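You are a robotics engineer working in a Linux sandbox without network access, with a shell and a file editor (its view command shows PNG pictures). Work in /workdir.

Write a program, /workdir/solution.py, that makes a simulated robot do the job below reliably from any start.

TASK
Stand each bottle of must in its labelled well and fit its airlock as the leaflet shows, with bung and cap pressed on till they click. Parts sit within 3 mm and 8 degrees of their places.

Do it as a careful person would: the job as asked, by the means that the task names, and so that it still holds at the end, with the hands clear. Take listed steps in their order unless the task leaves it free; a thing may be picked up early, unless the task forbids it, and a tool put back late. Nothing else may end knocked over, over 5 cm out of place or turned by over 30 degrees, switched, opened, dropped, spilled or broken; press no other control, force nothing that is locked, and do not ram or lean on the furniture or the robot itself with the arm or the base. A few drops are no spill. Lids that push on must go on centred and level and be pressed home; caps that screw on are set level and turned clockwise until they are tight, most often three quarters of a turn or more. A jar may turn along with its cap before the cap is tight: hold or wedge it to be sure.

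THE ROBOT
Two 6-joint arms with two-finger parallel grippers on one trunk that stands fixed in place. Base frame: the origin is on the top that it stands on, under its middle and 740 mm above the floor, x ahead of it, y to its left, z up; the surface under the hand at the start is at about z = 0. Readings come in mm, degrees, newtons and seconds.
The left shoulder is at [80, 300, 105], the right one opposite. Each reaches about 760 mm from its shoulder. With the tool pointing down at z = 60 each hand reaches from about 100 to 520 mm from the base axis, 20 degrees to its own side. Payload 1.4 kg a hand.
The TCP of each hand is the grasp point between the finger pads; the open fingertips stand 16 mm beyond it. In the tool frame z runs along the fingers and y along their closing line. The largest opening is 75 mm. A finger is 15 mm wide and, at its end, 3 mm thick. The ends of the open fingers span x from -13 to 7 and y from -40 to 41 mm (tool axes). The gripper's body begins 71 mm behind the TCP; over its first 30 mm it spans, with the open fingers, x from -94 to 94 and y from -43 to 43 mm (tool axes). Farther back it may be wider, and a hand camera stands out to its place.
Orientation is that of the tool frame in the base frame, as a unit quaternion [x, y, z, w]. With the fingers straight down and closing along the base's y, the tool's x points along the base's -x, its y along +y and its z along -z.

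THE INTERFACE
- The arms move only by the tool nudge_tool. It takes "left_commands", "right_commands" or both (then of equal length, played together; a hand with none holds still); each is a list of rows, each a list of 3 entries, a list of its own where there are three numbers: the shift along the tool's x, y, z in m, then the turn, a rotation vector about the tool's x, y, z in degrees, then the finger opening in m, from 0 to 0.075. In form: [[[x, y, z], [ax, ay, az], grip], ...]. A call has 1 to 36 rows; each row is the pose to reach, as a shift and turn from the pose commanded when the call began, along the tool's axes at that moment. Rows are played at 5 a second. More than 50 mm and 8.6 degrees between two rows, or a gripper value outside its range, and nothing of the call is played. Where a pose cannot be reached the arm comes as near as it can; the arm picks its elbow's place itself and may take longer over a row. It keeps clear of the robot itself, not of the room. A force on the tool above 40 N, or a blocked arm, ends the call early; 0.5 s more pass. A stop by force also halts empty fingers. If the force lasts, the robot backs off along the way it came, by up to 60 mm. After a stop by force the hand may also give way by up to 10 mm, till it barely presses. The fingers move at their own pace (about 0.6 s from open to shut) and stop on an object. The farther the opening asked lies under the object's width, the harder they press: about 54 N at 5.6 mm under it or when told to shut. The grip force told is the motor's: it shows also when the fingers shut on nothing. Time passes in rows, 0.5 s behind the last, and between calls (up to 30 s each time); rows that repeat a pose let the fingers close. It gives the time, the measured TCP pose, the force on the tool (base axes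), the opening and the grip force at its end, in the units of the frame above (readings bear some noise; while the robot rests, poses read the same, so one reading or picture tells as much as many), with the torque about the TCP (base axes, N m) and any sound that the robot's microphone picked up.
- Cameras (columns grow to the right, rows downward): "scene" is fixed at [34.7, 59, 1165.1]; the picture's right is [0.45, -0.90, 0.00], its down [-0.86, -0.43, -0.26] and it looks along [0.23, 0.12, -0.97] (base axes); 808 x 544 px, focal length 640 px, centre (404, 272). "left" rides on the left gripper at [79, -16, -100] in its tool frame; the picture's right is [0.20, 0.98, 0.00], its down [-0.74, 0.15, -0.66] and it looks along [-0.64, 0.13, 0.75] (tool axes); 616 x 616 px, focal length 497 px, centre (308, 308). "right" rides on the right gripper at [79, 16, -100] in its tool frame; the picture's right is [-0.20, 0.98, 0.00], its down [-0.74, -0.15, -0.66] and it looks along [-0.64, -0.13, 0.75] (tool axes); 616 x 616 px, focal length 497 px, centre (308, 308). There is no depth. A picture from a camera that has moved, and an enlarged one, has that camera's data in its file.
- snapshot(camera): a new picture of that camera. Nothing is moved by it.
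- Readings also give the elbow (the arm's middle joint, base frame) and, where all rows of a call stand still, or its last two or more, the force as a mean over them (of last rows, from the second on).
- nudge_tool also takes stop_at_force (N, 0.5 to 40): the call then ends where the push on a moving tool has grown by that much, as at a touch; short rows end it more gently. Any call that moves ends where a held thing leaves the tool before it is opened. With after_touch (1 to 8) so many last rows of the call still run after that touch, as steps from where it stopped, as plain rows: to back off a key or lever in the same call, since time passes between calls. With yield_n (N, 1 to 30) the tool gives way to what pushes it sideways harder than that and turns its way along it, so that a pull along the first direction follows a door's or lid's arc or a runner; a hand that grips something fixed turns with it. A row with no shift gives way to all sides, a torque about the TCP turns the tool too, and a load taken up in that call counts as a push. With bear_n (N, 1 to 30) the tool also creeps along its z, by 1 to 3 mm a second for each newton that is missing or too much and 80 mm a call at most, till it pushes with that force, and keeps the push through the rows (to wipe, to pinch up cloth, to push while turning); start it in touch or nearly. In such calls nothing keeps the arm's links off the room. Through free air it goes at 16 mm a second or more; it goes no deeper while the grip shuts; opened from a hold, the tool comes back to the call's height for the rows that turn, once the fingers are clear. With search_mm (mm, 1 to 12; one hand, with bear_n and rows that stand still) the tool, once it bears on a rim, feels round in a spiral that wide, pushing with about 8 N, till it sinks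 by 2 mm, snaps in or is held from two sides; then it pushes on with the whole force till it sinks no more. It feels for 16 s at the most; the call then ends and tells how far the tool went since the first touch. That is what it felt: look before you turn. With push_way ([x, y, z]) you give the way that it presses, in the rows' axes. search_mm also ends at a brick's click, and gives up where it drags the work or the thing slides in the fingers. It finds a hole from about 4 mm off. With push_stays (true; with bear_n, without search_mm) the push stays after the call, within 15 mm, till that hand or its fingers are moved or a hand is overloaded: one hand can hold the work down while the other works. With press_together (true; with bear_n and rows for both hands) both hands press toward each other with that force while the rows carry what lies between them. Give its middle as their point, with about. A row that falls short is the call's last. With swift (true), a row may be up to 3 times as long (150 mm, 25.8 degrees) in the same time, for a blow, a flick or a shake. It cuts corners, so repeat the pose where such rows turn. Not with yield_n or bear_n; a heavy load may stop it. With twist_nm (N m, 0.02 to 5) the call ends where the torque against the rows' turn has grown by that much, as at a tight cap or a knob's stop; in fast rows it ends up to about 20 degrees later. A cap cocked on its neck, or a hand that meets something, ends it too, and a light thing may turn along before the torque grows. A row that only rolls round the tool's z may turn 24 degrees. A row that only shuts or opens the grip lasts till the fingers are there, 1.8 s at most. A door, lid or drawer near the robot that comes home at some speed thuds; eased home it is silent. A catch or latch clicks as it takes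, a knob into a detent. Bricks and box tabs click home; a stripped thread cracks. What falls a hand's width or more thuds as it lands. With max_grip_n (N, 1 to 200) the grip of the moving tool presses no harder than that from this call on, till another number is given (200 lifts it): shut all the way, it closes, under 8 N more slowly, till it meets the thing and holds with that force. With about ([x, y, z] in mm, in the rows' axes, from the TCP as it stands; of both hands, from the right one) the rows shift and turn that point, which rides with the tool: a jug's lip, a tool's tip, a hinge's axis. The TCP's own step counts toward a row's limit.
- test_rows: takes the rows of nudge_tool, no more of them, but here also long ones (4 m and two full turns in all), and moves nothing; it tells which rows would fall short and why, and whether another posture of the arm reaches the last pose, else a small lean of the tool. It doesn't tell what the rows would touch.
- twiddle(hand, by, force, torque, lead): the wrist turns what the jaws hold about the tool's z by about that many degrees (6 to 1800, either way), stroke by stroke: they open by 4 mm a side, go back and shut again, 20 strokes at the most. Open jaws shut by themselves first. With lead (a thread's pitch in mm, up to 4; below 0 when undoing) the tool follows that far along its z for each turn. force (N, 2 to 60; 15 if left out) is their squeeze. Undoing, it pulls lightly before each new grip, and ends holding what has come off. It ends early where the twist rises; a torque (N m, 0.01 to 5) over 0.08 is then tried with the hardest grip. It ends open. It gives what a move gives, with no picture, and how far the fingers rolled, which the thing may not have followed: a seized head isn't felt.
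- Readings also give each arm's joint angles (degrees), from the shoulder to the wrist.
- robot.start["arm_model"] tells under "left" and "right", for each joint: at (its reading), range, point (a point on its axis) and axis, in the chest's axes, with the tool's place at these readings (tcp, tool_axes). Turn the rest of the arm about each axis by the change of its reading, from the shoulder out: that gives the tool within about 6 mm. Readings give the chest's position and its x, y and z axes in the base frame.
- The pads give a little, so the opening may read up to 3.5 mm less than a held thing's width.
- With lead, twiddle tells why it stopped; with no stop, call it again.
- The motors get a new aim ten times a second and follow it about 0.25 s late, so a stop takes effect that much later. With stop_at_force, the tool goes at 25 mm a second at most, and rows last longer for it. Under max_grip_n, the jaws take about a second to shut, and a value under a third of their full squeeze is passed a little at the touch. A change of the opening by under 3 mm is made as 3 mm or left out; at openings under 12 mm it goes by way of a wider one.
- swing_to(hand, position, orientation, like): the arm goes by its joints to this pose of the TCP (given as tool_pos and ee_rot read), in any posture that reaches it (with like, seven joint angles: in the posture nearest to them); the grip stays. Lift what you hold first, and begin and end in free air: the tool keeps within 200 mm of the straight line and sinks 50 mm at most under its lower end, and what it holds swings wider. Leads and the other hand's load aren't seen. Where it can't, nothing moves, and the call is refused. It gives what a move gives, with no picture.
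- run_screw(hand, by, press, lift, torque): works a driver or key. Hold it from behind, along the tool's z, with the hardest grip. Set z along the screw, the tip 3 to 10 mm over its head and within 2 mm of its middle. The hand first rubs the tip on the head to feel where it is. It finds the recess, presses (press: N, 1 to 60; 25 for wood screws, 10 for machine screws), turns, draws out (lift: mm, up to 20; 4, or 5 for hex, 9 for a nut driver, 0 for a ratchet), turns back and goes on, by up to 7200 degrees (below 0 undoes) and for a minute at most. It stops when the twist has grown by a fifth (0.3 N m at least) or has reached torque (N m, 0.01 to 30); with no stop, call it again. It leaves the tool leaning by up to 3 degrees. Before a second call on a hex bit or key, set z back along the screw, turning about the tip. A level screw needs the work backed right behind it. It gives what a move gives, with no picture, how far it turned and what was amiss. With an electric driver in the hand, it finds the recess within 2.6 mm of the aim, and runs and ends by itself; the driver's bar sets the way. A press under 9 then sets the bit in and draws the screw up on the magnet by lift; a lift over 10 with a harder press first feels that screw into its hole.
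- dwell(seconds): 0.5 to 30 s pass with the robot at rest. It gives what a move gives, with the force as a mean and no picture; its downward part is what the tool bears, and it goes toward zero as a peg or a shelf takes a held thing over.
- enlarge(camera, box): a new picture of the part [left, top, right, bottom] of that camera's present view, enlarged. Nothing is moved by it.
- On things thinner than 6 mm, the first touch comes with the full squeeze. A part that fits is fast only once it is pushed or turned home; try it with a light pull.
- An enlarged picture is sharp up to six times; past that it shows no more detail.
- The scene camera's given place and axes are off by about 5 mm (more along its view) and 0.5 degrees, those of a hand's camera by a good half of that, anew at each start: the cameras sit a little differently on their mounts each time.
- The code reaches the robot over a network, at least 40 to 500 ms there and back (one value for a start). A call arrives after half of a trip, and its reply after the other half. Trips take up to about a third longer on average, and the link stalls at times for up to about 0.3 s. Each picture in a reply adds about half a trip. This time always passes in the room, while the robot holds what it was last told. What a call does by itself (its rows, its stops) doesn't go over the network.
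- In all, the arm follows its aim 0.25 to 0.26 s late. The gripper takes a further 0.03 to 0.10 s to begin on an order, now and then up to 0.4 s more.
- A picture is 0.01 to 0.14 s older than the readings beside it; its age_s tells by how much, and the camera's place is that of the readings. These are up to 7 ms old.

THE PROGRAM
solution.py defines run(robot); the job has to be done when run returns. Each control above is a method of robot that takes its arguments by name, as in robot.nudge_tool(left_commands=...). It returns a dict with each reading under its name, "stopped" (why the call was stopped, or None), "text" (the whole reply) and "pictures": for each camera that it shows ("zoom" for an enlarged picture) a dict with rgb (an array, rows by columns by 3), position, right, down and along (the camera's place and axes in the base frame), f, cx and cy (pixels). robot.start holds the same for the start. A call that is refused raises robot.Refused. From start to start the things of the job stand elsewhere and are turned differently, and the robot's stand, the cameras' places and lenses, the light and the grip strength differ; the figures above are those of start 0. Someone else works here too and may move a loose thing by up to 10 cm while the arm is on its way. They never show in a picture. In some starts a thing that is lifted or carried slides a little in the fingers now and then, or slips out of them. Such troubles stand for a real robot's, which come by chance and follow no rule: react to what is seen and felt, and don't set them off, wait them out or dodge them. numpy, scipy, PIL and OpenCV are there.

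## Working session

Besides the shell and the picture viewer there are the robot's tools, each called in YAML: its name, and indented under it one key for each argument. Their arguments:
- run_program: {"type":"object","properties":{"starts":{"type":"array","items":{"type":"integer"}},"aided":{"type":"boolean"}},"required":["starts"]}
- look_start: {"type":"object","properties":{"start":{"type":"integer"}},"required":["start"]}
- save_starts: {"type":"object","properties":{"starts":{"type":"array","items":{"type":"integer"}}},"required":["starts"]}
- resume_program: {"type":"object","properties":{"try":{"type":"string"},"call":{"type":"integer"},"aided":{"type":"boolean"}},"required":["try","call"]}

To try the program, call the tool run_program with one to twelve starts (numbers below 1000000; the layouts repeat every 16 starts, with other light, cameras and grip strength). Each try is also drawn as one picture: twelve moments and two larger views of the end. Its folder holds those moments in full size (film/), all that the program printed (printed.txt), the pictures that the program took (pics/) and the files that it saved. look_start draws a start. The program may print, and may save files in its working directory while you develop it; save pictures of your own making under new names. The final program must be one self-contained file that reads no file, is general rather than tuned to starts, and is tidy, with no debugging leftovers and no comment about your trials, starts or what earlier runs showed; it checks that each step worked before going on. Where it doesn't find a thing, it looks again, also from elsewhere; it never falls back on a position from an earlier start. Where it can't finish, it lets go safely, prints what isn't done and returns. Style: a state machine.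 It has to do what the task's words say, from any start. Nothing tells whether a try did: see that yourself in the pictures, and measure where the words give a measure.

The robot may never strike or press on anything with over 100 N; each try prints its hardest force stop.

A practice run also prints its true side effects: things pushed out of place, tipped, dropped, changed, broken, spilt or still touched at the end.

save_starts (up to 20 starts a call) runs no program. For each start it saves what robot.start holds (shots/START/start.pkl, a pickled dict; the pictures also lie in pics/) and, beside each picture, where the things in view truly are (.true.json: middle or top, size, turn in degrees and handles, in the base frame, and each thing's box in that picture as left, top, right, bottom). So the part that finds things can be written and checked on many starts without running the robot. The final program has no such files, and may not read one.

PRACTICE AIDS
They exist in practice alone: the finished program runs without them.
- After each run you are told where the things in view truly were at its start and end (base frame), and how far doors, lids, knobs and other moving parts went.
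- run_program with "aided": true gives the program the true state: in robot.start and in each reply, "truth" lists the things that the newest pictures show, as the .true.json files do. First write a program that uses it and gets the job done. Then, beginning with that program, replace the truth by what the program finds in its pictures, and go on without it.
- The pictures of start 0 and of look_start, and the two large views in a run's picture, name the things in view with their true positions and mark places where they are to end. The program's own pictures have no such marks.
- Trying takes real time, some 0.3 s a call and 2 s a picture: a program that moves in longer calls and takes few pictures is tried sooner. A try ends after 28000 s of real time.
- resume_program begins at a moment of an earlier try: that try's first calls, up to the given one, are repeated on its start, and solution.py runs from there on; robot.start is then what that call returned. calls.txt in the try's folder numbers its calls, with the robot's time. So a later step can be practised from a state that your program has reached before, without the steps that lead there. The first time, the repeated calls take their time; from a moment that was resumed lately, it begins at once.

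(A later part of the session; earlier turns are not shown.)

```bash
cd /workdir && ls src dev && wc -l src/*.py && cat src/10_base.py src/20_kin.py src/30_arm.py
```

```text
dev:
__pycache__
build.py
cal.py
col1.py
data.py
devlog.py
dims.py
dims2.py
dims3.py
e_survey.py
ed.py
exp.py
f1.py
fing.py
fing2.py
fing3.py
fingX.npy
kin.py
last.sh
layouts.json
lg.sh
maps.py
mont.py
off.py
sb.py
sol.py
src_022
sv.py
t1.py
t10.py
t11.py
t12.py
t13.py
t14.py
t15.py
t16.py
t17.py
t18.py
t19.py
t2.py
t20.py
t3.py
t4.py
t5.py
t6.py
t7.py
t8.py
t9.py
trace.py
vis0.py
vw.py
x1.py
x2.py
x3.py
x4.py
x5.py
x_common.py

src:
10_base.py
20_kin.py
30_arm.py
40_shapes.py
50_vision.py
60_cameras.py
70_plan.py
75_grasp.py
77_world.py
78_choose.py
80_hand.py
90_job.py
   120 src/10_base.py
   121 src/20_kin.py
   206 src/30_arm.py
   242 src/40_shapes.py
   377 src/50_vision.py
   182 src/60_cameras.py
   177 src/70_plan.py
    92 src/75_grasp.py
   222 src/77_world.py
   143 src/78_choose.py
   322 src/80_hand.py
   350 src/90_job.py
  2554 total
"""Stand three bottles of must in their labelled wells and fit their airlocks.

The scene camera gives a rough map of the table. Every grasp and every fit is then steered by the
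hand's own camera, which finds the outlines of the known parts. Lengths are in mm; angles are in
degrees unless a helper says otherwise.
"""
import itertools
from contextlib import contextmanager
from dataclasses import dataclass, field, replace

import cv2
import numpy as np
from scipy.ndimage import grey_dilation
from scipy.optimize import least_squares
from scipy.sparse.csgraph import dijkstra
from scipy.spatial.transform import Rotation

UP = np.array([0.0, 0.0, 1.0])


# ---------------------------------------------------------------------------------------------
# Geometry
# ---------------------------------------------------------------------------------------------

def norm(v):
    return np.linalg.norm(v, axis=-1)


def unit(v):
    v = np.asarray(v, float)
    return v / np.maximum(norm(v), 1e-12)[..., None]


def wrap(angle):
    return (angle + 180.0) % 360.0 - 180.0


def heading(v):
    return np.degrees(np.arctan2(v[1], v[0]))


def level(azimuth):
    """The horizontal unit vector with this heading."""
    return np.array([np.cos(np.radians(azimuth)), np.sin(np.radians(azimuth)), 0.0 * azimuth])


def angle_between(a, b):
    return np.degrees(np.arccos(np.clip(unit(a) @ unit(b), -1.0, 1.0)))


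def about(axis, angle):
    """Rotation matrices about the coordinate axis 0, 1 or 2, for one angle or an array of them."""
    c, s = np.cos(np.radians(angle)), np.sin(np.radians(angle))
    i, j = (axis + 1) % 3, (axis + 2) % 3
    rot = np.zeros(np.shape(angle) + (3, 3))
    rot[..., axis, axis] = 1.0
    rot[..., i, i], rot[..., i, j], rot[..., j, i], rot[..., j, j] = c, -s, s, c
    return rot


def turn(vector):
    return Rotation.from_rotvec(vector, degrees=True).as_matrix()


def turn_vector(rot):
    return Rotation.from_matrix(rot).as_rotvec(degrees=True)


def aligning(a, b):
    """The least rotation that takes the direction a to b."""
    axis = np.cross(unit(a), unit(b))
    if norm(axis) < 1e-9:
        axis = np.cross(a, [0.6, 0.8, 0.0])
    return turn(unit(axis) * angle_between(a, b))


@dataclass
class Pose:
    pos: np.ndarray
    rot: np.ndarray = field(default_factory=lambda: np.eye(3))

    @property
    def axis(self):
        return self.rot[:, 2]

    def apply(self, points):
        return np.asarray(points, float) @ self.rot.T + self.pos

    def local(self, points):
        return (np.asarray(points, float) - self.pos) @ self.rot

    def along(self, distance):
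        return self.pos + distance * self.axis

    def inverse(self):
        return Pose(-self.pos @ self.rot, self.rot.T)

    def __matmul__(self, other):
        return Pose(self.apply(other.pos), self.rot @ other.rot)

    def shifted(self, shift):
        return Pose(self.pos + shift, self.rot)

    def turned(self, rot, centre):
        return Pose(centre + rot @ (self.pos - centre), rot @ self.rot)

    def towards(self, other, share):
        return Pose(self.pos + share * (other.pos - self.pos),
                    turn(share * turn_vector(other.rot @ self.rot.T)) @ self.rot)

    def apart(self, other):
        """Distance and angle to another pose."""
        return norm(other.pos - self.pos), norm(turn_vector(other.rot @ self.rot.T))


def tool_rot(azimuth, tilt):
    """Fingers leaning by tilt from straight down towards azimuth, their closing line level."""
    return about(2, azimuth) @ about(1, 180.0 - np.asarray(tilt, float))


# ---------------------------------------------------------------------------------------------
# The robot's kinematics and shape
# ---------------------------------------------------------------------------------------------

SIDE = {"left": 1.0, "right": -1.0}
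OTHER = {"left": "right", "right": "left"}
LIMITS = np.array([[-148, 173], [-88, 118], [2, 175], [-88, 88], [2, 178], [-118, 118]], float)
SHOULDER_OUT, UPPER_ARM, WRIST = 20.0, 264.0, 74.1
FOREARM = np.array([-60.0, 0.0, 245.0])
HAND = np.array([44.0, 0.0, 166.2])
FINGERTIP = np.array([7.0, 0.0, 16.0])
WIDE_OPEN = 75.0


def arm_root(hand):
    return np.array([60.0, 300.0 * SIDE[hand], 105.0])


def links(hand, q):
    """Origins and axes of upper arm, forearm, wrist and tool, for joint angles of shape (..., 6)."""
    q, side = np.asarray(q, float), SIDE[hand]
    trunk = about(2, -side * q[..., 0])
    upper = trunk @ about(1, q[..., 1])
    fore = upper @ about(1, q[..., 2])
    wrist = fore @ about(1, q[..., 3])
    tool = wrist @ about(0, -side * (q[..., 4] - 90.0)) @ about(2, -side * q[..., 5])
    shoulder = arm_root(hand) + SHOULDER_OUT * trunk[..., 0]
    elbow = shoulder + UPPER_ARM * upper[..., 2]
    pivot = elbow + fore @ FOREARM
    tcp = pivot + WRIST * wrist[..., 2] + tool @ HAND
    return (shoulder, upper), (elbow, fore), (pivot, wrist), (tcp, tool)


def forward(hand, q):
    return Pose(*links(hand, q)[3])


def correction(hand, q, zero):
    """What takes the tool from where it is read to where it is, if the joints lie zero beyond their readings q."""
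    return forward(hand, q + zero) @ forward(hand, q).inverse()


def inverse(hand, pos, rot):
    """Joint angles for tool poses of any leading shape; NaN where the arm is too short."""
    side = SIDE[hand]
    reach = pos - rot @ HAND - arm_root(hand)
    yaw = np.degrees(np.arctan2(reach[..., 1], reach[..., 0]))
    flat = about(2, -yaw) @ rot
    pitch = np.degrees(np.arctan2(flat[..., 0, 2], flat[..., 2, 2])) % 360.0
    rest = about(1, -pitch) @ flat
    out = norm(reach[..., :2]) - SHOULDER_OUT - WRIST * np.sin(np.radians(pitch))
    high = reach[..., 2] - WRIST * np.cos(np.radians(pitch))
    fore = norm(FOREARM)
    cosine = (out ** 2 + high ** 2 - UPPER_ARM ** 2 - fore ** 2) / (2 * UPPER_ARM * fore)
    bend = np.arccos(np.where(abs(cosine) <= 1, cosine, np.nan))
    shoulder = np.degrees(np.arctan2(out, high)
                          - np.arctan2(fore * np.sin(bend), UPPER_ARM + fore * np.cos(bend)))
    elbow = np.degrees(bend + np.arctan2(-FOREARM[0], FOREARM[2]))
    return np.stack([-side * yaw, shoulder, elbow, pitch - shoulder - elbow,
                     90.0 - side * np.degrees(np.arctan2(-rest[..., 1, 2], rest[..., 2, 2])),
                     -side * np.degrees(np.arctan2(-rest[..., 0, 1], rest[..., 0, 0]))], -1)


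def joint_room(q):
    """Degrees left to the nearest joint limit; a nearly straight elbow counts as a limit."""
    room = np.minimum(q - LIMITS[:, 0], LIMITS[:, 1] - q).min(-1)
    return np.nan_to_num(np.minimum(room, (q[..., 2] - 26.0) / 2), nan=-99.0)


def wrist_offset(hand, q):
    """How far ahead of the arm's first axis its wrist lies; the arm is hard to steer near zero."""
    pivot, wrist = links(hand, q)[2]
    ahead = about(2, -SIDE[hand] * q[..., 0])[..., 0]
    return ((pivot + WRIST * wrist[..., 2] - arm_root(hand)) * ahead).sum(-1)


def jacobian(hand, q):
    """Shift (mm) and turn (degrees) of the tool for one degree of each joint."""
    here = forward(hand, q)
    pos, rot = links(hand, q + 0.01 * np.eye(6))[3]
    return np.hstack([pos - here.pos, turn_vector(rot @ here.rot.T)]).T / 0.01


def beads(start, end, count):
    """A row of balls (x, y, z, radius) from one ball to another."""
    return np.linspace(np.array(start, float), np.array(end, float), count)


def hand_balls(hand, opening):
    """Balls that cover gripper and camera, in tool axes; the fingers' come first."""
    balls = []
    for sign in (1, -1):
        y = opening / 2
        finger = np.vstack([beads([-1, y + 1.5, 11, 5], [-1, y + 4, -8, 8], 4),
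                            beads([-6, y + 8, -20, 11], [-10, y + 22, -54, 19], 3),
                            beads([-17, y + 4, -6, 7], [-48, y + 13, -38, 14], 4),
                            beads([-42, y + 24, -60, 19], [-84, y + 22, -63, 20], 2)])
        balls.append(finger * [1, sign, 1, 1])
    balls += [beads([x, -36, -80, 20], [x, 36, -80, 20], 4) for x in (-10, -44, -78)]
    side = -16 * SIDE[hand]
    balls += [beads([-44, 0, -110, 33], [-44, 0, -166, 35], 3), [[-80, 0, -102, 22]],
              beads([5, side / 4, -112, 9], [58, side, -108, 9], 4), [[83, side, -105, 20]]]
    return np.vstack(balls)


FINGER_BALLS = 26
ARM_BALLS = (beads([0, 0, 60, 40], [0, 0, 264, 48], 6),
             np.vstack([[[-35, 0, 15, 50], [-72, -26, 0, 36], [-72, 26, 0, 36]],
                        beads([-60, 0, 55, 40], [-60, 0, 245, 42], 6)]),
             np.array([[-38, 0, 74, 38], [-78, 0, 74, 38], [0, 0, 35, 40]], float))


def body_balls(hand, q, tool_balls):
    """Centres (..., n, 3) and radii (n) of the balls of a hand, followed by those of its arm."""
    frames = links(hand, q)
    groups = list(zip((frames[3],) + frames[:3], (tool_balls,) + ARM_BALLS))
    centres = [origin[..., None, :] + balls[:, :3] @ np.swapaxes(axes, -1, -2)
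               for (origin, axes), balls in groups]
    return np.concatenate(centres, -2), np.concatenate([balls[:, 3] for _, balls in groups])


# ---------------------------------------------------------------------------------------------
# Moving the arms
# ---------------------------------------------------------------------------------------------

class Setback(Exception):
    """A step did not work out; the job looks again and takes it up anew."""


class NoWay(Setback):
    """No route was found; nothing has moved."""


class Link:
    """The robot's controls, with the latest readings kept."""

    def __init__(self, robot):
        self.robot = robot
        self.readings = robot.start
        self.clicks = 0

    def call(self, control, **arguments):
        try:
            reply = getattr(self.robot, control)(**arguments)
        except self.robot.Refused as refusal:
            raise Setback(f"{control} was refused: {refusal}") from refusal
        if "left_tool_pos" in reply:
            self.readings = reply
        self.clicks += any(sound in str(reply.get("heard")) for sound in ("snap", "click"))
        return reply

    def picture(self, camera, box=None):
        if box is None:
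            return self.call("snapshot", camera=camera)["pictures"][camera]
        return self.call("enlarge", camera=camera, box=[int(b) for b in box])["pictures"]["zoom"]


class Arm:
    """One arm. Its joints lie a constant angle (zero) off their readings. They also stop short of their
    aim by friction and hang off it under load; both are learnt from the readings and added to the commands."""

    FRICTION = np.array([0.4, 0.8, 0.65, 0.9, 0.55, 0.7])
    SCATTER = np.array([0.1, 0.2, 0.28, 0.15, 0.1, 0.1])
    STIFFNESS = np.array([80.0, 80.0, 80.0, 10.0, 10.0, 10.0]) * 1000 * np.radians(1) ** 2
    ROWS = 36

    def __init__(self, link, hand):
        self.link, self.hand = link, hand
        self.aim = self.read_pose
        self.grip = WIDE_OPEN
        self.zero, self.sag = np.zeros(6), np.zeros(6)
        self.weight, self.lever = 0.0, np.zeros(3)
        self.friction = self.FRICTION.copy()
        self.doubt = np.tile(np.diag([0.5, 0.04]), (6, 1, 1))

    def reading(self, name):
        return self.link.readings[f"{self.hand}_{name}"]

    @property
    def read_pose(self):
        return Pose(np.array(self.reading("tool_pos")), Rotation.from_quat(self.reading("ee_rot")).as_matrix())

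    @property
    def read_joints(self):
        coarse = np.delete(self.reading("joint angles"), 2)
        fine = self.solve(self.read_pose)
        return fine if np.all(abs(fine - coarse) < 0.4) else coarse

    @property
    def pose(self):
        return correction(self.hand, self.read_joints, self.zero) @ self.read_pose

    @property
    def joints(self):
        return self.read_joints + self.zero

    @property
    def opening(self):
        return self.reading("opening")

    def solve(self, pose):
        return inverse(self.hand, pose.pos, pose.rot)

    def slack(self, q):
        return joint_room(q - self.zero)

    def usable(self, q, slack=3.0):
        return (self.slack(q) > slack) & (np.nan_to_num(wrist_offset(self.hand, q - self.zero)) > 48)

    def rows(self, start, poses):
        steps = [start.inverse() @ pose for pose in poses]
        return {f"{self.hand}_commands":
                [[(step.pos / 1000).tolist(), turn_vector(step.rot).tolist(), self.grip / 1000] for step in steps]}

    def play(self, poses, **options):
        """Commands the poses in turn; raises if the arm is stopped short of the last."""
        path, last = [], self.aim
        for pose in poses:
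            distance, angle = last.apart(pose)
            count = int(max(distance / 45, angle / 8)) + 1
            path += [last.towards(pose, (k + 1) / count) for k in range(count)]
            last = pose
        for first in range(0, len(path), self.ROWS):
            chunk = path[first:first + self.ROWS]
            reply = self.link.call("nudge_tool", **self.rows(self.aim, chunk), **options)
            self.aim = chunk[-1]
            if reply["stopped"] or "out of reach" in reply["text"]:
                self.aim = self.command(self.joints)
                self.doubt[:, 0, 0] += 2.0
                if "blocked" not in str(reply["stopped"]) or self.read_pose.apart(path[-1])[0] > 20:
                    raise Setback(f"the {self.hand} arm was stopped: {reply['stopped'] or 'out of reach'}")
                return

    def hold(self, rows=3, **options):
        self.play([self.aim] * rows, **options)

    def set_grip(self, opening, **options):
        self.grip = float(np.clip(opening, 0.0, WIDE_OPEN))
        self.hold(2, **options)

    def carry(self, weight):
        """Bears this weight (N) from the next command on."""
        self.doubt[1:4, 0, 0] += 0.2 * abs(weight - self.weight)
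        self.weight = weight

    def give(self, q, force):
        """How far the joints yield to a force on the thing in the hand."""
        slopes = jacobian(self.hand, q)
        moment = np.cross(forward(self.hand, q).rot @ self.lever, force)
        return (force @ slopes[:3] + moment @ np.radians(slopes[3:])) / self.STIFFNESS

    def command(self, q, resistance=0.0):
        """The pose to ask for so that the joints rest at q while the thing in the hand meets a resistance (N)."""
        aim = q - self.zero - self.sag - self.give(q, resistance - self.weight * UP)
        return forward(self.hand, np.clip(aim, *LIMITS.T))

    def follow(self, path, free=True):
        """Takes the joints through the rows of path, each pushed past its friction.
        free: nothing is touched on the way, so that the miss at its end may be learnt from."""
        path = np.asarray(path)
        start = self.joints
        steps = np.diff(np.vstack([start, path]), axis=0)
        ways = np.zeros_like(steps)
        for k, step in enumerate(steps):
            ways[k] = np.where(abs(step) > 0.02, np.sign(step), ways[k - 1] if k else 0.0)
        ways *= abs(path - start).max(0) > 0.06
        aims = list(path + ways * self.friction)
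        aims += [aims[-1]] * 3 + [path[-1]]
        self.play([self.command(q) for q in aims])
        if free:
            self.learn(ways[-1], self.joints - path[-1], abs(steps).sum(0).max())

    def learn(self, ways, miss, travel):
        """A Kalman step on each moved joint's sag and friction."""
        self.doubt += np.diag([0.002 + min(0.02 * travel, 0.5) ** 2, 0.001])
        for j in np.flatnonzero(ways):
            sense = np.array([1.0, -ways[j]])
            gain = self.doubt[j] @ sense / (sense @ self.doubt[j] @ sense + self.SCATTER[j] ** 2)
            change = gain * np.clip(miss[j], -4.0, 4.0)
            self.sag[j] = np.clip(self.sag[j] + change[0], -8.0, 8.0)
            self.friction[j] = np.clip(self.friction[j] + change[1], 0.1, 2.5)
            self.doubt[j] -= np.outer(gain, sense @ self.doubt[j])

    def line(self, goal, step=12.0):
        """Joint rows for a straight move of the tool that eases in and out."""
        here = self.pose
        distance, angle = here.apart(goal)
        count = int(1.3 * max(distance / step, 4 * angle / step)) + 1
        shares = 0.5 - 0.5 * np.cos(np.pi * np.arange(1, count + 1) / count)
        path = np.array([self.solve(here.towards(goal, share)) for share in shares])
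        if not (abs(np.clip(path - self.zero, *LIMITS.T) + self.zero - path) < 2.0).all():
            raise Setback(f"the {self.hand} arm cannot reach along that line")
        return path

    def glide(self, goal, step=12.0, free=True):
        self.follow(self.line(goal, step), free)

    def trim(self, point, goal, free=True):
        """Brings a point of the tool closer to goal. Each joint that moves adds its own scatter, so as
        few of them move as will do."""
        weights = np.array([1.0, 1.0, 0.35, 0.4, 0.4, 0.2])
        for _ in range(3):
            q, tool = self.joints, self.pose
            slopes = jacobian(self.hand, q)
            slopes[:3] += np.cross(np.radians(slopes[3:]).T, tool.rot @ point).T
            slopes, miss = weights[:, None] * slopes, weights * np.append(goal - tool.apply(point), np.zeros(3))
            best, change = miss @ miss - 0.15, None
            for size in (1, 2, 3):
                for moved in map(list, itertools.combinations(range(5), size)):
                    step = np.zeros(6)
                    step[moved] = np.linalg.lstsq(slopes[:, moved], miss, rcond=None)[0]
                    left = np.square(slopes @ step - miss).sum() + np.square(slopes[:, moved] * self.SCATTER[moved]).sum() / 2
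                    if left < best and self.slack(q + step) > -0.5:
                        best, change = left, step
            if change is None:
                return
            self.follow([q + change], free)

    def bear(self, q, resistance=0.0):
        self.play([self.command(q, resistance)] * 4)

    def stroke(self, q, way, force):
        """One push with this force (N) against a resistance from way, which builds up and eases off again."""
        ramp = list(np.linspace(8.0, force, int((force - 8) / 3.2) + 2))
        self.play([self.command(q, share * way) for share in ramp + [force] * 4 + ramp[::-1] + ramp[:1]])
```

```bash
cd /workdir && cat src/40_shapes.py src/50_vision.py
```

```text
# ---------------------------------------------------------------------------------------------
# What the things look like
# ---------------------------------------------------------------------------------------------

# A colour is a list of boxes in (lightness, redness, yellowness): logarithms of ratios to the
# colour of the table, which cancels the light and the camera's cast.
COLOURS = {
    "red": [((-1.6, 1.0), (0.28, 2.0), (-0.35, 0.45))],
    "scarlet": [((-0.3, 1.0), (0.25, 2.0), (-0.35, -0.01))],
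    "orange": [((-0.4, 1.0), (0.28, 0.85), (0.01, 0.35))],
    "blue": [((-1.2, 1.0), (-1.2, -0.38), (-0.9, -0.32))],
    "white": [((0.08, 1.5), (-0.32, -0.075), (-0.3, -0.04))],
    "grey": [((-0.8, 1.5), (-0.32, -0.075), (-0.3, -0.04))],
    "wood": [((0.15, 0.95), (-0.07, 0.08), (0.085, 0.26))],
    "plum": [((-1.5, -0.45), (0.07, 0.6), (-0.5, 0.06))],
    "grape": [((-1.3, 0.1), (-0.5, -0.09), (0.15, 1.3))],
    "quince": [((-1.2, 0.1), (-0.03, 0.22), (0.28, 1.6))],
    "plum foam": [((-0.45, 0.8), (-0.2, -0.05), (-0.13, 0.035))],
    "grape foam": [((-0.5, 0.8), (-0.4, -0.14), (0.04, 0.4))],
    "quince foam": [((-0.4, 0.8), (-0.135, -0.03), (0.08, 0.4))],
    "table": [((-0.5, 0.35), (-0.06, 0.06), (-0.07, 0.075))],
}
DOTS = {"plum": ((0.15, 2.0), (-2.0, 0.08)), "grape": ((-2.0, -0.07), (0.2, 3.0)), "quince": ((0.07, 0.7), (0.35, 3.0))}
SOFTNESS = np.array([0.2, 0.04, 0.04])


def arc(radius, z, first=-165, last=165, count=12):
    """Points on a level circle; the angle 0 lies along x."""
    angles = np.radians(np.linspace(first, last, count))
    return np.stack([radius * np.cos(angles), radius * np.sin(angles), np.full(count, float(z))], -1)


def rim(radius, low, high, margin):
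    """Points just outside (or inside) the silhouette of an upright cylinder that is seen from -x."""
    r = radius + margin
    return np.vstack([arc(r, high + margin / 2, -90, 90, 9), arc(r, low - margin / 2, 90, 270, 9),
                      arc(r, (low + high) / 2, -90, 90, 2)])


def lattice(xs, ys, zs):
    return np.array(list(itertools.product(xs, ys, zs)), float)


class Lathe:
    """A turned solid about z. Its profile (radius, z) runs from the axis at the foot to that at the top."""

    def __init__(self, profile):
        self.profile = np.array(profile, float)
        steps = np.diff(self.profile, axis=0)
        self.lengths = norm(steps)
        self.facing = unit(np.stack([steps[:, 1], -steps[:, 0]], -1))
        self.radius, self.top = self.profile.max(0)
        self.pivot = self.top / 2
        section = np.zeros((int(self.top * 10) + 5, int(self.radius * 10) + 5), np.uint8)
        cv2.fillPoly(section, [np.round(self.profile * 10 + [0, 2]).astype(np.int32)], 1)
        self.section = cv2.erode(section, np.ones((3, 3), np.uint8)) > 0

    def blocks(self, points, ways):
        """Whether the rays from these points run into the solid."""
        reach = np.arange(0.5, 2.6 * self.radius, max(0.5, self.radius / 30))
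        spots = points[:, None] + ways[:, None] * reach[:, None]
        rows = np.clip(np.round(spots[..., 2] * 10 + 2).astype(int), 0, self.section.shape[0] - 1)
        columns = np.minimum(np.round(norm(spots[..., :2]) * 10).astype(int), self.section.shape[1] - 1)
        return self.section[rows, columns].any(1)

    def outline(self, eye, step):
        """Points and tangents of the edges that show from eye: limbs, rims and creases."""
        off, side = max(norm(eye[:2]), 1e-6), heading(eye)
        parts = []
        for k, ((r, z), (out, up)) in enumerate(zip(self.profile, self.facing)):
            if k and r > 0.5:
                angles = np.linspace(-180, 180, max(8, int(6.3 * r / step)), endpoint=False)
                both = self.facing[k - 1:k + 1]
                seen = both[:, :1] * (off * np.cos(np.radians(angles)) - r) + both[:, 1:] * (eye[2] - z) > 0
                bend = np.linalg.det(both)
                shown = ((seen[0] ^ seen[1]) & (bend > 0)) | (seen.all(0) & (abs(bend) > 0.45))
                normal = unit(both.sum(0))
                local = np.array([[r, 0, z], [0, 1, 0], [normal[0], 0, normal[1]]])
                parts.append(local @ about(2, angles[shown] + side).swapaxes(1, 2))
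            if out > 0.05 and self.lengths[k] > 1.5 and abs(r - up * (eye[2] - z) / out) < off:
                angle = np.degrees(np.arccos((r - up * (eye[2] - z) / out) / off))
                count = max(1, int(self.lengths[k] / step))
                local = np.tile([[r, 0, z], [-up, 0, out], [out, 0, up]], (count, 1, 1))
                local[:, 0] += local[:, 1] * self.lengths[k] * (np.arange(count)[:, None] + 0.5) / count
                parts += [local @ about(2, side + sign * angle).T for sign in (1, -1)]
        points, tangents, normals = np.concatenate(parts).swapaxes(0, 1)
        free = ~self.blocks(points + 0.1 * normals, unit(eye - points))
        return points[free], tangents[free]

    def hulls(self):
        """Convex clouds of points that together make up the silhouette."""
        return [np.vstack([arc(r0, z0, count=16), arc(r1, z1, count=16)])
                for (r0, z0), (r1, z1) in zip(self.profile, self.profile[1:]) if z1 > z0]


class Clear:
    """Turned solids that show through one another."""

    def __init__(self, *solids):
        self.solids = solids
        self.radius, self.top = solids[0].radius, solids[0].top
        self.pivot = 0.75 * self.top
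        self.hulls = solids[0].hulls

    def outline(self, eye, step):
        return [np.vstack(part) for part in zip(*(solid.outline(eye, step) for solid in self.solids))]


class Squeezed:
    """A turned solid that is pressed to a share of its width along y."""

    def __init__(self, solid, share):
        self.solid, self.scale = solid, np.array([1.0, share, 1.0])
        self.radius, self.top, self.pivot = solid.radius, solid.top, solid.pivot

    def outline(self, eye, step):
        return [part * self.scale for part in self.solid.outline(eye / self.scale, step)]

    def hulls(self):
        return [cloud * self.scale for cloud in self.solid.hulls()]


class Portion:
    """The edges of a turned solid that lie above a height and outside a radius."""

    def __init__(self, solid, above=0.0, outside=0.0):
        self.solid, self.above, self.outside = solid, above, outside
        self.radius, self.top, self.pivot = solid.radius, solid.top, (above + solid.top) / 2
        self.hulls = solid.hulls

    def outline(self, eye, step):
        points, tangents = self.solid.outline(eye, step)
        kept = (points[:, 2] >= self.above) & (norm(points[:, :2]) >= self.outside)
        return points[kept], tangents[kept]


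class Block:
    """A box on the table, long along x, with round wells in its top."""

    def __init__(self, size, wells=(), well_radius=0.0):
        self.size, self.wells, self.well_radius = np.array(size, float), wells, well_radius
        self.radius, self.top = norm(self.size[:2]) / 2, self.size[2]
        self.pivot = self.top

    def outline(self, eye, step):
        half, middle = self.size / 2, self.top / 2 * UP
        points, tangents = [], []
        for along, first, second in np.eye(3)[[[0, 1, 2], [1, 2, 0], [2, 0, 1]]]:
            for a, b in itertools.product((first, -first), (second, -second)):
                centre = middle + (a + b) * half
                if max(a @ (eye - centre), b @ (eye - centre)) > 0 and (a + b)[2] >= 0:
                    spread = np.arange(step - along @ half, along @ half, 2 * step)
                    points.append(centre + spread[:, None] * along)
                    tangents.append(np.tile(along, (len(spread), 1)))
        for x in self.wells:
            circle = arc(1.0, 0.0, -177, 177, int(6.3 * self.well_radius / step))
            points.append(circle * self.well_radius + [x, 0, self.top])
            tangents.append(np.cross(UP, circle))
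        return np.vstack(points), np.vstack(tangents)

    def hulls(self):
        x, y = self.size[:2] / 2
        return [lattice((-x, x), (-y, y), (0, self.top))]


BUNG = Lathe([(0, 0), (11.2, 0), (11.6, 16), (16, 16), (16, 27), (15, 28), (6.5, 28), (5, 26.5), (5, 8), (0, 8)])
CUP = Lathe([(0, 0), (4.6, 0), (4.6, 20.5), (17.2, 20.5), (17.2, 54.9), (16.2, 55.9), (14, 55.9), (14, 24),
             (4.6, 24), (4.6, 62.8), (3.4, 64), (0, 64)])
BELL = Lathe([(0, 0), (9.5, 0), (9.5, 31.6), (8, 33.1), (0, 33.1)])
CAP = Lathe([(0, 0), (20.6, 0), (20.6, 22.5), (19.1, 24), (0, 24)])
BOTTLE = Clear(Lathe([(0, 0), (28, 0), (30, 3), (30, 86), (28.4, 95), (23.4, 103), (18.4, 113), (15.5, 121),
                      (15.5, 133.5), (16.55, 133.5), (16.55, 142), (13.3, 142), (13.3, 100), (0, 100)]),
               Lathe([(0, 4), (27.4, 4), (27.4, 88.3), (25.55, 92.3), (25.35, 92.3), (24.35, 97.5), (0, 97.5)]))
WELLS, WELL_FLOOR = (-96.0, 0.0, 96.0), 10.0
HOLDER = Block((288, 96, 38), WELLS, 32.5)
RACK = Block((202, 52, 8))
EASEL = Block((420, 193, 265))
FLAVOURS = ("plum", "grape", "quince")


def easel_face(across, up):
    """Points on the leaflet, which leans back; up runs from 0 at its foot to 1 at its top."""
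    return np.array([[x, -96.5 + 150 * u, 265 * u] for x in across for u in up])


def label(well, side):
    """Points on the dot and on the paper of a well's label, if it is on the holder's side y = side * 48."""
    dot = lattice(28.5 + np.array([-3, 0, 3]), [48], (15.5, 18.5, 21.5))
    return [points * [side, side, 1] + [well, 0, 0] for points in (dot, lattice(range(-34, 20, 6), [48], (8.5, 28.5)))]


def bottle_probes(flavour):
    return [(arc(18, 96.5, -110, 110, 10), f"{flavour} foam", 0.5),
            (np.vstack([arc(25, z, 115, 245, 5) for z in (12, 24, 72, 84)]), flavour, 0.5),
            (rim(30, 0, 90, 5), f"{flavour} foam", -0.5), (rim(30, 0, 90, 5), flavour, -0.5)]


@dataclass(frozen=True, eq=False)
class Kind:
    """Probes are (points, colour, weight). Those of a round thing are given as seen from -x."""
    name: str
    shape: object
    count: int
    probes: list
    yaws: tuple = ()
    rest: Pose = field(default_factory=lambda: Pose(np.zeros(3)))


KINDS = {kind.name: kind for kind in [
    Kind("leaflet", EASEL, 1,
         [(easel_face(range(-195, 196, 39), (0.04, 0.25, 0.5, 0.75, 0.96)), "white", 1.0),
          (np.vstack([easel_face(range(-195, 196, 26), (-0.05, 1.05)),
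                      easel_face((-224, 224), np.linspace(0, 1, 10))]), "white", -1.0)], tuple(range(-120, -59, 4))),
    Kind("holder", HOLDER, 1,
         [(np.vstack([lattice(range(-135, 136, 30), (-41, 41), [38]), lattice((-137, -48, 48, 137), (-20, 0, 20), [38])]),
           "wood", 1.0),
          (np.vstack([lattice(range(-135, 136, 30), (-56, 56), [38]), lattice((-152, 152), range(-40, 41, 20), [38])]),
           "wood", -1.0)], tuple(range(0, 180, 4))),
    Kind("rack", RACK, 1,
         [(lattice(range(-95, 96, 19), (-19, 19), [8]), "wood", 1.0),
          (np.vstack([lattice(range(-95, 96, 19), (-35, 35), [8]), lattice((-110, 110), range(-20, 21, 10), [8])]),
           "wood", -1.0)], tuple(range(0, 180, 6))),
    *[Kind(flavour, BOTTLE, 1, bottle_probes(flavour)) for flavour in FLAVOURS],
    Kind("bung", BUNG, 3, [(arc(11, 28), "orange", 0.6), (rim(16, 16, 28, -3), "red", 0.4),
                           (rim(16, 6, 28, 3), "red", -1.0)]),
    Kind("cup", CUP, 3, [(arc(15.4, 55.9, count=16), "white", 0.6), (rim(17.2, 20.5, 55.9, -3), "grey", 0.4),
                         (arc(10, 55.9), "white", -0.3), (rim(17.2, 20.5, 55.9, 3.5), "grey", -1.0)]),
    Kind("bell", BELL, 3, [(rim(9.5, 0, 33, -3), "blue", 1.0), (rim(9.5, 0, 33, 3), "blue", -1.0)]),
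    Kind("cap", CAP, 3, [(np.vstack([arc(6, 24, count=4), arc(15, 24)]), "scarlet", 0.6),
                         (rim(20.6, 0, 24, -3), "red", 0.4), (rim(20.6, 0, 24, 3), "red", -1.0)]),
]}
LYING = {kind.name: kind for kind in [
    Kind("cup", CUP, 3,
         [(lattice((-7, 0, 7, 14, 20), (-8, 0, 8), [28]), "white", 0.75),
          (lattice((-29, -25, -21), [0], [17.2]), "grey", 0.25),
          (np.vstack([lattice((-7, 6, 19), (-24, 24), [17.2]), lattice((-28, 36), (-12, 12), [17.2]),
                      lattice([41], [0], [17.2])]), "grey", -1.6)],
         tuple(range(0, 360, 10)), Pose(np.array([-32.0, 0.0, 17.2]), about(1, 90.0))),
]}
PART_KINDS = [KINDS[name] for name in ("bung", "cup", "bell", "cap")] + list(LYING.values())


# ---------------------------------------------------------------------------------------------
# Finding things in pictures
# ---------------------------------------------------------------------------------------------

def camera_pose(picture):
    u, _, vt = np.linalg.svd(np.array([picture["right"], picture["down"], picture["along"]], float).T)
    return Pose(np.array(picture["position"], float), u @ vt)


def optics(picture):
    """Focal length, centre and size."""
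    return picture["f"], (picture["cx"] - 0.5, picture["cy"] - 0.5), picture["rgb"].shape[1::-1]


def tone(rgb, reference):
    """Lightness, redness and yellowness against a reference colour."""
    logs = np.log((rgb + 10) / (reference + 10)).astype(np.float32)
    return logs @ np.array([[1 / 3, 1, 0], [1 / 3, -1, 1], [1 / 3, 0, -1]], np.float32)


class Lens:
    """A pinhole camera: its pose, focal length, centre and picture size."""

    def __init__(self, eye, focal, centre, size):
        self.eye, self.focal, self.centre, self.size = eye, focal, np.array(centre), np.array(size)

    def project(self, points):
        local = self.eye.local(points)
        return self.centre + self.focal * local[..., :2] / np.maximum(local[..., 2:], 1e-3)

    def scale(self, point):
        """Pixels for each mm at a point."""
        return self.focal / max(self.eye.local(point)[2], 1.0)

    def inside(self, pixels, margin=2):
        return ((pixels >= margin) & (pixels <= self.size - 1 - margin)).all(-1)


class View(Lens):
    """A picture, with a mask of the parts of it that are hidden by something in front.
    doubt: how far (mm, degrees) a thing may lie from the place on the table at which it shows."""

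    def __init__(self, picture, camera=None, told=None, joints=None):
        """told: the camera's pose as the readings have it; joints: those of the arm that carries it."""
        self.camera, self.told, self.joints = camera, told or camera_pose(picture), joints
        super().__init__(self.told, *optics(picture))
        self.rgb = cv2.GaussianBlur(picture["rgb"].astype(np.float32), (0, 0), 0.8)
        self.hidden = np.zeros(self.rgb.shape[:2], np.uint8)
        self.close = joints is not None
        self.doubt = np.array([10, 10, 8, 3, 3, 8] if self.close else [8, 8, 0.5, 0.3, 0.3, 8])
        self.maps, self.found = {}, []

    def place(self):
        """Puts the view where its camera is now known to have been."""
        self.eye = self.camera.corrected(self, self.camera.error)
        return self

    @contextmanager
    def masking(self):
        """What is hidden within this block shows again after it."""
        hidden = self.hidden.copy()
< truncated lines 304-322 >
...e(pixels) & (self.lookup(self.hidden, pixels) == 0)

    def hide(self, hulls, margin=1.0):
        """Masks the convex hulls of these clouds of points, widened by margin (mm)."""
        for cloud in hulls:
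            cloud = cloud[self.eye.local(cloud)[:, 2] > 15]
            if len(cloud) > 2:
                hull = cv2.convexHull(np.clip(self.project(cloud), -9999, 9999).round().astype(np.int32))
                cv2.fillConvexPoly(self.hidden, hull, 1)
                width = int(2 * margin * self.scale(cloud.mean(0)))
                cv2.polylines(self.hidden, [hull], True, 1, min(max(width, 1), 200))

    def hide_balls(self, balls, margin):
        for ball in balls:
            if self.eye.local(ball[:3])[2] > 60:
                cv2.circle(self.hidden, self.project(ball[:3]).astype(int).tolist(),
                           int(1.1 * (ball[3] + margin) * self.scale(ball[:3])), 1, -1)

    def table_colour(self):
        for side in (400, 700):
            pixels = self.project(lattice(range(100, 560, 10), range(-side, side + 1, 10), [0]))
            pixels = pixels[self.shows(pixels)]
            if len(pixels) > 150:
                return np.median(self.lookup(self.rgb, pixels), 0)
        return np.median(self.rgb.reshape(-1, 3), 0)

    def likeness(self, colour):
        """How well each pixel matches a colour, from 0 to 1."""
        if not self.maps:
            self.maps["tone"] = cv2.split(tone(self.rgb, self.table_colour()))
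        if colour not in self.maps:
            depths = [np.min([np.minimum(channel - low, high - channel) / np.float32(soft)
                              for channel, (low, high), soft in zip(self.maps["tone"], box, SOFTNESS)], 0)
                      for box in COLOURS[colour]]
            self.maps[colour] = np.clip(np.max(depths, 0) + 0.5, 0, 1)
        return self.maps[colour]

    def ridges(self, pixels, normals, reach):
        """The contrast of the edges met from -reach to reach pixels along each normal, and where they lie."""
        steps = np.arange(-reach - 2.0, reach + 3.0)
        sideways = normals[:, ::-1] * [-1, 1]
        profile = 0.0
        for side in (-1.5, 1.5, 0.0):
            spots = ((pixels + side * sideways)[:, None] + normals[:, None] * steps[:, None]).astype(np.float32)
            profile = profile + cv2.remap(self.rgb, spots, None, cv2.INTER_LINEAR, borderMode=cv2.BORDER_REPLICATE) / 3
        slope = norm(profile[:, 2:] - profile[:, :-2]) / 2
        before, here, after = slope[:, :-2], slope[:, 1:-1], slope[:, 2:]
        contrast = here / (profile[:, 2:-2].mean(2) + 40) * ((here >= before) & (here > after))
        bend = np.minimum(before - 2 * here + after, -1e-6)
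        return contrast * self.shows(spots[:, 2:-2]), steps[2:-2] + np.clip(0.5 * (before - after) / bend, -0.5, 0.5)

    def edges(self, pixels, normals, reach):
        """Offset along each normal to the best edge within about reach pixels, and its contrast."""
        contrast, offsets = self.ridges(pixels, normals, int(reach) + 2)
        best = (np.sqrt(np.minimum(contrast, 0.2)) * np.exp(-0.5 * (offsets / reach) ** 2)).argmax(1)
        return offsets[np.arange(len(best)), best], contrast[np.arange(len(best)), best]


def rating(view, probes, origins, yaws, whole=True):
    """How well the colours fit a thing at each of these places; whole marks it down as far as it is out of sight."""
    if len(origins) > 20000:
        parts = zip(np.array_split(origins, 8), np.array_split(yaws, 8))
        return np.concatenate([rating(view, probes, *part, whole) for part in parts])
    turns = about(2, yaws).swapaxes(1, 2)
    score, sight = 0.0, 1.0
    for points, colour, weight in probes:
        pixels = view.project(origins[:, None] + points @ turns)
        shown = view.shows(pixels)
        total = (view.lookup(view.likeness(colour), pixels) * shown).sum(1)
        score = score + weight * (total + (0.0 if weight > 0 else 0.5)) / (shown.sum(1) + 0.5)
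        if weight > 0 and whole:
            sight = np.minimum(sight, shown.mean(1))
    return score * np.clip(2.5 * sight - 0.8, 0, 1)


def scan(view, kind, origins, least=0.3, most=6):
    """The best places among origins for a thing of this kind, as (score, pose)."""
    points, colour, _ = kind.probes[0]
    if kind.yaws:
        middle = view.project(origins + points.mean(0)[2] * UP)
        width = int(0.4 * kind.shape.radius * view.scale(origins.mean(0))) + 1 if len(origins) else 1
        nearby = cv2.blur(view.likeness(colour) * (view.hidden == 0), (width, width))
        origins = origins[view.inside(middle) & (view.lookup(nearby, middle) > 0.15)]
        origins, yaws = np.repeat(origins, len(kind.yaws), 0), np.tile(kind.yaws, len(origins))
    else:
        yaws = heading((origins - view.eye.pos).T)
    for count in (3, 9):
        kept = rating(view, [(points[::max(1, len(points) // count)], colour, 1.0)], origins, yaws, False) > 0.25
        origins, yaws = origins[kept], yaws[kept]
    score = rating(view, kind.probes, origins, yaws)
    found = []
    while len(found) < most and len(score) and score.max() > least:
        best = score.argmax()
        found.append((score[best], Pose(origins[best], about(2, yaws[best]))))
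        score[norm(origins - origins[best]) < 1.6 * kind.shape.radius] = 0.0
    return found


@dataclass
class Fit:
    """A fitted pose; support is the share of its outline in sight that lies on edges."""
    pose: Pose
    support: float
    sight: float


def traced(view, shape, pose, step):
    """The outline of a shape in a view: its points, their pixels and the normals in the picture."""
    points, tangents = shape.outline(pose.local(view.eye.pos), step)
    pixels = view.project(pose.apply(points))
    along = unit(view.project(pose.apply(points + 0.1 * tangents)) - pixels)
    return pose.apply(points), pixels, along[:, ::-1] * [1, -1]


class Trace:
    """The part of a shape's outline that is in sight, and how it moves across its normals (pixels)
    for each mm and degree that the shape moves."""

    def __init__(self, view, shape, pose, spacing):
        self.pose, self.centre = pose, pose.along(shape.pivot)
        self.scale = view.scale(self.centre)
        points, pixels, normals = traced(view, shape, pose, max(spacing / self.scale, shape.radius / 25))
        shown = view.shows(pixels)
        self.sight, self.count = shown.mean(), shown.sum()
        points, self.pixels, self.normals = points[shown], pixels[shown], normals[shown]
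        outward = ((self.pixels - view.centre) * self.normals).sum(1, keepdims=True)
        pull = np.hstack([view.focal * self.normals, -outward]) / view.eye.local(points)[:, 2:] @ view.eye.rot.T
        self.slopes = np.hstack([pull, np.radians(np.cross(points - self.centre, pull))])

    def since(self, start):
        return np.concatenate([self.centre - (start @ self.pose.inverse()).apply(self.centre),
                               turn_vector(self.pose.rot @ start.rot.T)])

    def moved(self, change):
        return self.pose.turned(turn(change[3:]), self.centre).shifted(change[:3])


def fit(view, shape, pose, doubt, reaches=(3.0, 2.0, 1.2, 0.8, 0.5, 0.4), prior=None):
    """Pulls a shape's outline onto the edges. doubt: how far it may lie (mm, degrees) from prior."""
    prior, stiffness = prior or pose, np.diag(1 / np.square(doubt))
    for reach in reaches:
        trace = Trace(view, shape, pose, 2.5)
        if trace.count < 12:
            return Fit(pose, 0.0, trace.sight)
        width = max(reach * trace.scale, 2.0)
        offsets, contrast = view.edges(trace.pixels, trace.normals, width)
        change, noise, slopes = np.zeros(6), width / 4, trace.slopes
        for _ in range(5):
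            miss = offsets - slopes @ change
            weights = np.clip(contrast / 0.03, 0, 1) ** 2 / (1 + (miss / noise) ** 2) / (3 * noise) ** 2
            change = np.linalg.solve(slopes.T * weights @ slopes + stiffness,
                                     slopes.T @ (weights * offsets) - stiffness @ trace.since(prior))
        pose = trace.moved(change)
    met = abs(offsets - slopes @ change) < max(1.0, 0.2 * trace.scale)
    return Fit(pose, np.mean(met & (contrast > 0.015)), trace.sight)


def anneal(view, shape, pose, doubt):
    """The pose within doubt whose outline meets most edges, found by a cooling swarm of guesses."""
    trace = Trace(view, shape, pose, 6.0)
    if trace.count < 12:
        return pose
    random = np.random.default_rng(0)
    doubt, slopes = np.array(doubt, np.float32), trace.slopes.astype(np.float32)
    scatter = np.sqrt(np.square(slopes * doubt).sum(1).mean())
    reach = int(min(3 * scatter + 3, 120))
    contrast, _ = view.ridges(trace.pixels, trace.normals, reach)
    strength = np.clip((contrast - 0.008) / 0.04, 0, 1).astype(np.float32) ** 0.7
    rows = np.arange(trace.count) * strength.shape[1] + reach
    swarm = random.standard_normal((4000, 6), np.float32) * doubt
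    for blur in np.geomspace(max(scatter / 4, 1.5), max(0.15 * trace.scale, 0.8), 6):
        near = np.arange(-int(2.5 * blur), int(2.5 * blur) + 1)
        soft = np.exp(grey_dilation(np.log(strength + 1e-4), structure=-0.5 * (near[None] / blur) ** 2))
        score = soft.ravel()[rows + np.clip(np.rint(swarm @ slopes.T), -reach, reach).astype(int)].mean(1)
        score -= 0.006 * np.square(swarm / doubt).sum(1)
        elite = swarm[np.argsort(-score)[:60]]
        spread = np.linalg.cholesky(np.linalg.inv(slopes.T @ slopes / trace.count * 8 / blur ** 2 + np.diag(4 / doubt ** 2)))
        swarm = np.vstack([elite, np.repeat(elite, 20, 0) + random.standard_normal((1200, 6)) @ spread.T]).astype(np.float32)
    return trace.moved(elite[0].astype(float))


@dataclass(eq=False)
class Thing:
    """blur: how well (mm) its place is known; overhead: whether the scene camera has made it out."""
    name: str
    pose: Pose
    quality: float = 1.0
    blur: float = 0.0
    overhead: bool = False

    @property
    def shape(self):
        return KINDS[self.name].shape

    @property
    def middle(self):
        return self.pose.along(self.shape.top / 2)

    @property
    def lying(self):
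        return self.pose.axis[2] < 0.7

    def hulls(self):
        return [self.pose.apply(cloud) for cloud in self.shape.hulls()]


def judged(view, kind, place):
    """The thing at a place that a scan found, rated by its colours, its edges and the table round it."""
    pose = place @ kind.rest
    quality = rating(view, kind.probes, place.pos[None], np.array([heading(place.rot[:, 0])]))[0]
    if kind.shape is not EASEL and quality > 0.2:
        result = fit(view, kind.shape, pose, view.doubt)
        ground = view.project(pose.along(kind.shape.top / 2) * [1, 1, 0] + arc(kind.shape.radius + 22, 0, count=24))
        table = view.lookup(view.likeness("table"), ground)[view.shows(ground)]
        quality *= min(0.2 + result.support, 1.0) * min(0.3 + 2.5 * table.sum() / (len(table) + 1), 1.0)
        quality *= 0.6 + 0.4 * len(table) / len(ground)
        pose = result.pose
    return Thing(kind.name, pose, quality)


def detect(view, kinds, origins, least=0.3):
    """The things of these kinds in a view, best first. Each hides its pixels from those that follow."""
    options = [(judged(view, kind, place), kind, place) for kind in kinds for _, place in scan(view, kind, origins)]
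    things = []
    with view.masking():
        for thing, kind, place in sorted(options, key=lambda option: -option[0].quality):
            if things and thing.quality > least / 2:
                thing = judged(view, kind, place)
            if thing.quality > least:
                things.append(thing)
                view.hide(thing.hulls(), 1.5)
    return things


def likely_shifts(view, shape, pose, spread, count):
    """The shifts across the line of sight, up to spread (mm), that lay most of an outline on edges."""
    scale = view.scale(pose.along(shape.pivot))
    _, pixels, normals = traced(view, shape, pose, max(5 / scale, shape.radius / 20))
    step = spread * scale / 12
    shifts = lattice(np.arange(-12, 13), np.arange(-12, 13), [0])[:, :2] * step
    soft = cv2.GaussianBlur(view.rgb, (0, 0), 0.5 * step)
    spots = pixels + shifts[:, None]
    inner, outer = (view.lookup(soft, spots + way * max(step, 1.5) * normals) for way in (-1, 1))
    shown = view.shows(spots)
    contrast = np.minimum(norm(inner - outer) / ((inner + outer).mean(-1) / 2 + 40), 0.3) ** 0.5
    score = (contrast * shown).sum(1) / (shown.sum(1) + 0.1 * len(pixels) + 1)
    score *= 1 - 0.15 * (norm(shifts) / (spread * scale)) ** 2
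    for _ in range(count):
        shift = shifts[score.argmax()]
        score[norm(shifts - shift) < 4 * step] = 0.0
        yield view.eye.rot[:, :2] @ shift / scale


def locate(view, shape, pose, spread, lean=2.0):
    """Fits a shape that lies within about spread (mm) and lean (degrees) of pose."""
    local = min(spread / 2, 0.12 * shape.radius + 1)
    starts = [pose]
    if spread > 2 * local:
        starts += [pose.shifted(shift) for shift in likely_shifts(view, shape, pose, spread, 4)]
    results = []
    for start in starts:
        for share in (1.0, 0.5):
            start = anneal(view, shape, start, share * np.repeat([local, lean], 3))
        results.append(fit(view, shape, start, np.repeat([spread, lean], 3), (1.0, 0.7, 0.5, 0.4, 0.3), pose))
    return max(results, key=lambda result: result.support * min(result.sight / 0.2, 1.0)
               - 0.03 * (norm(result.pose.along(shape.pivot) - pose.along(shape.pivot)) / spread) ** 2)


def track(view, shape, pose, spread=4.0, lean=1.5):
    """Fits a shape that should lie close to pose, but may have slid."""
    near, far = (locate(view, shape, pose, scale * spread, scale * lean) for scale in (1, 3))
    return far if far.support > near.support + 0.06 else near


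def flavour_of(view, pose):
    """The must whose colours fit the bottle at pose best."""
    yaw = np.array([heading(pose.pos - view.eye.pos)])
    foot = pose.along(90) - 90 * UP
    return max(FLAVOURS, key=lambda flavour: rating(view, KINDS[flavour].probes[:2], foot[None], yaw, False)[0])


def read_labels(view, holder):
    """The wells by flavour, as far as the dots on their labels show."""
    eye = holder.local(view.eye.pos) - 18 * UP
    side, wells = np.sign(eye[1]), {}
    for well in WELLS:
        dot, paper = (view.project(holder.apply(points)) for points in label(well, side))
        if abs(eye[1]) - 48 < 0.25 * norm(eye) or not view.shows(dot).all() or view.shows(paper).mean() < 0.4:
            continue
        shade = tone(*(np.median(view.lookup(view.rgb, pixels[view.shows(pixels)]), 0) for pixels in (dot, paper)))
        for flavour, box in DOTS.items():
            if shade[0] < -0.15 and all(low < value < high for value, (low, high) in zip(shade[1:], box)):
                if flavour in wells:
                    return {}
                wells[flavour] = well
    return wells
```

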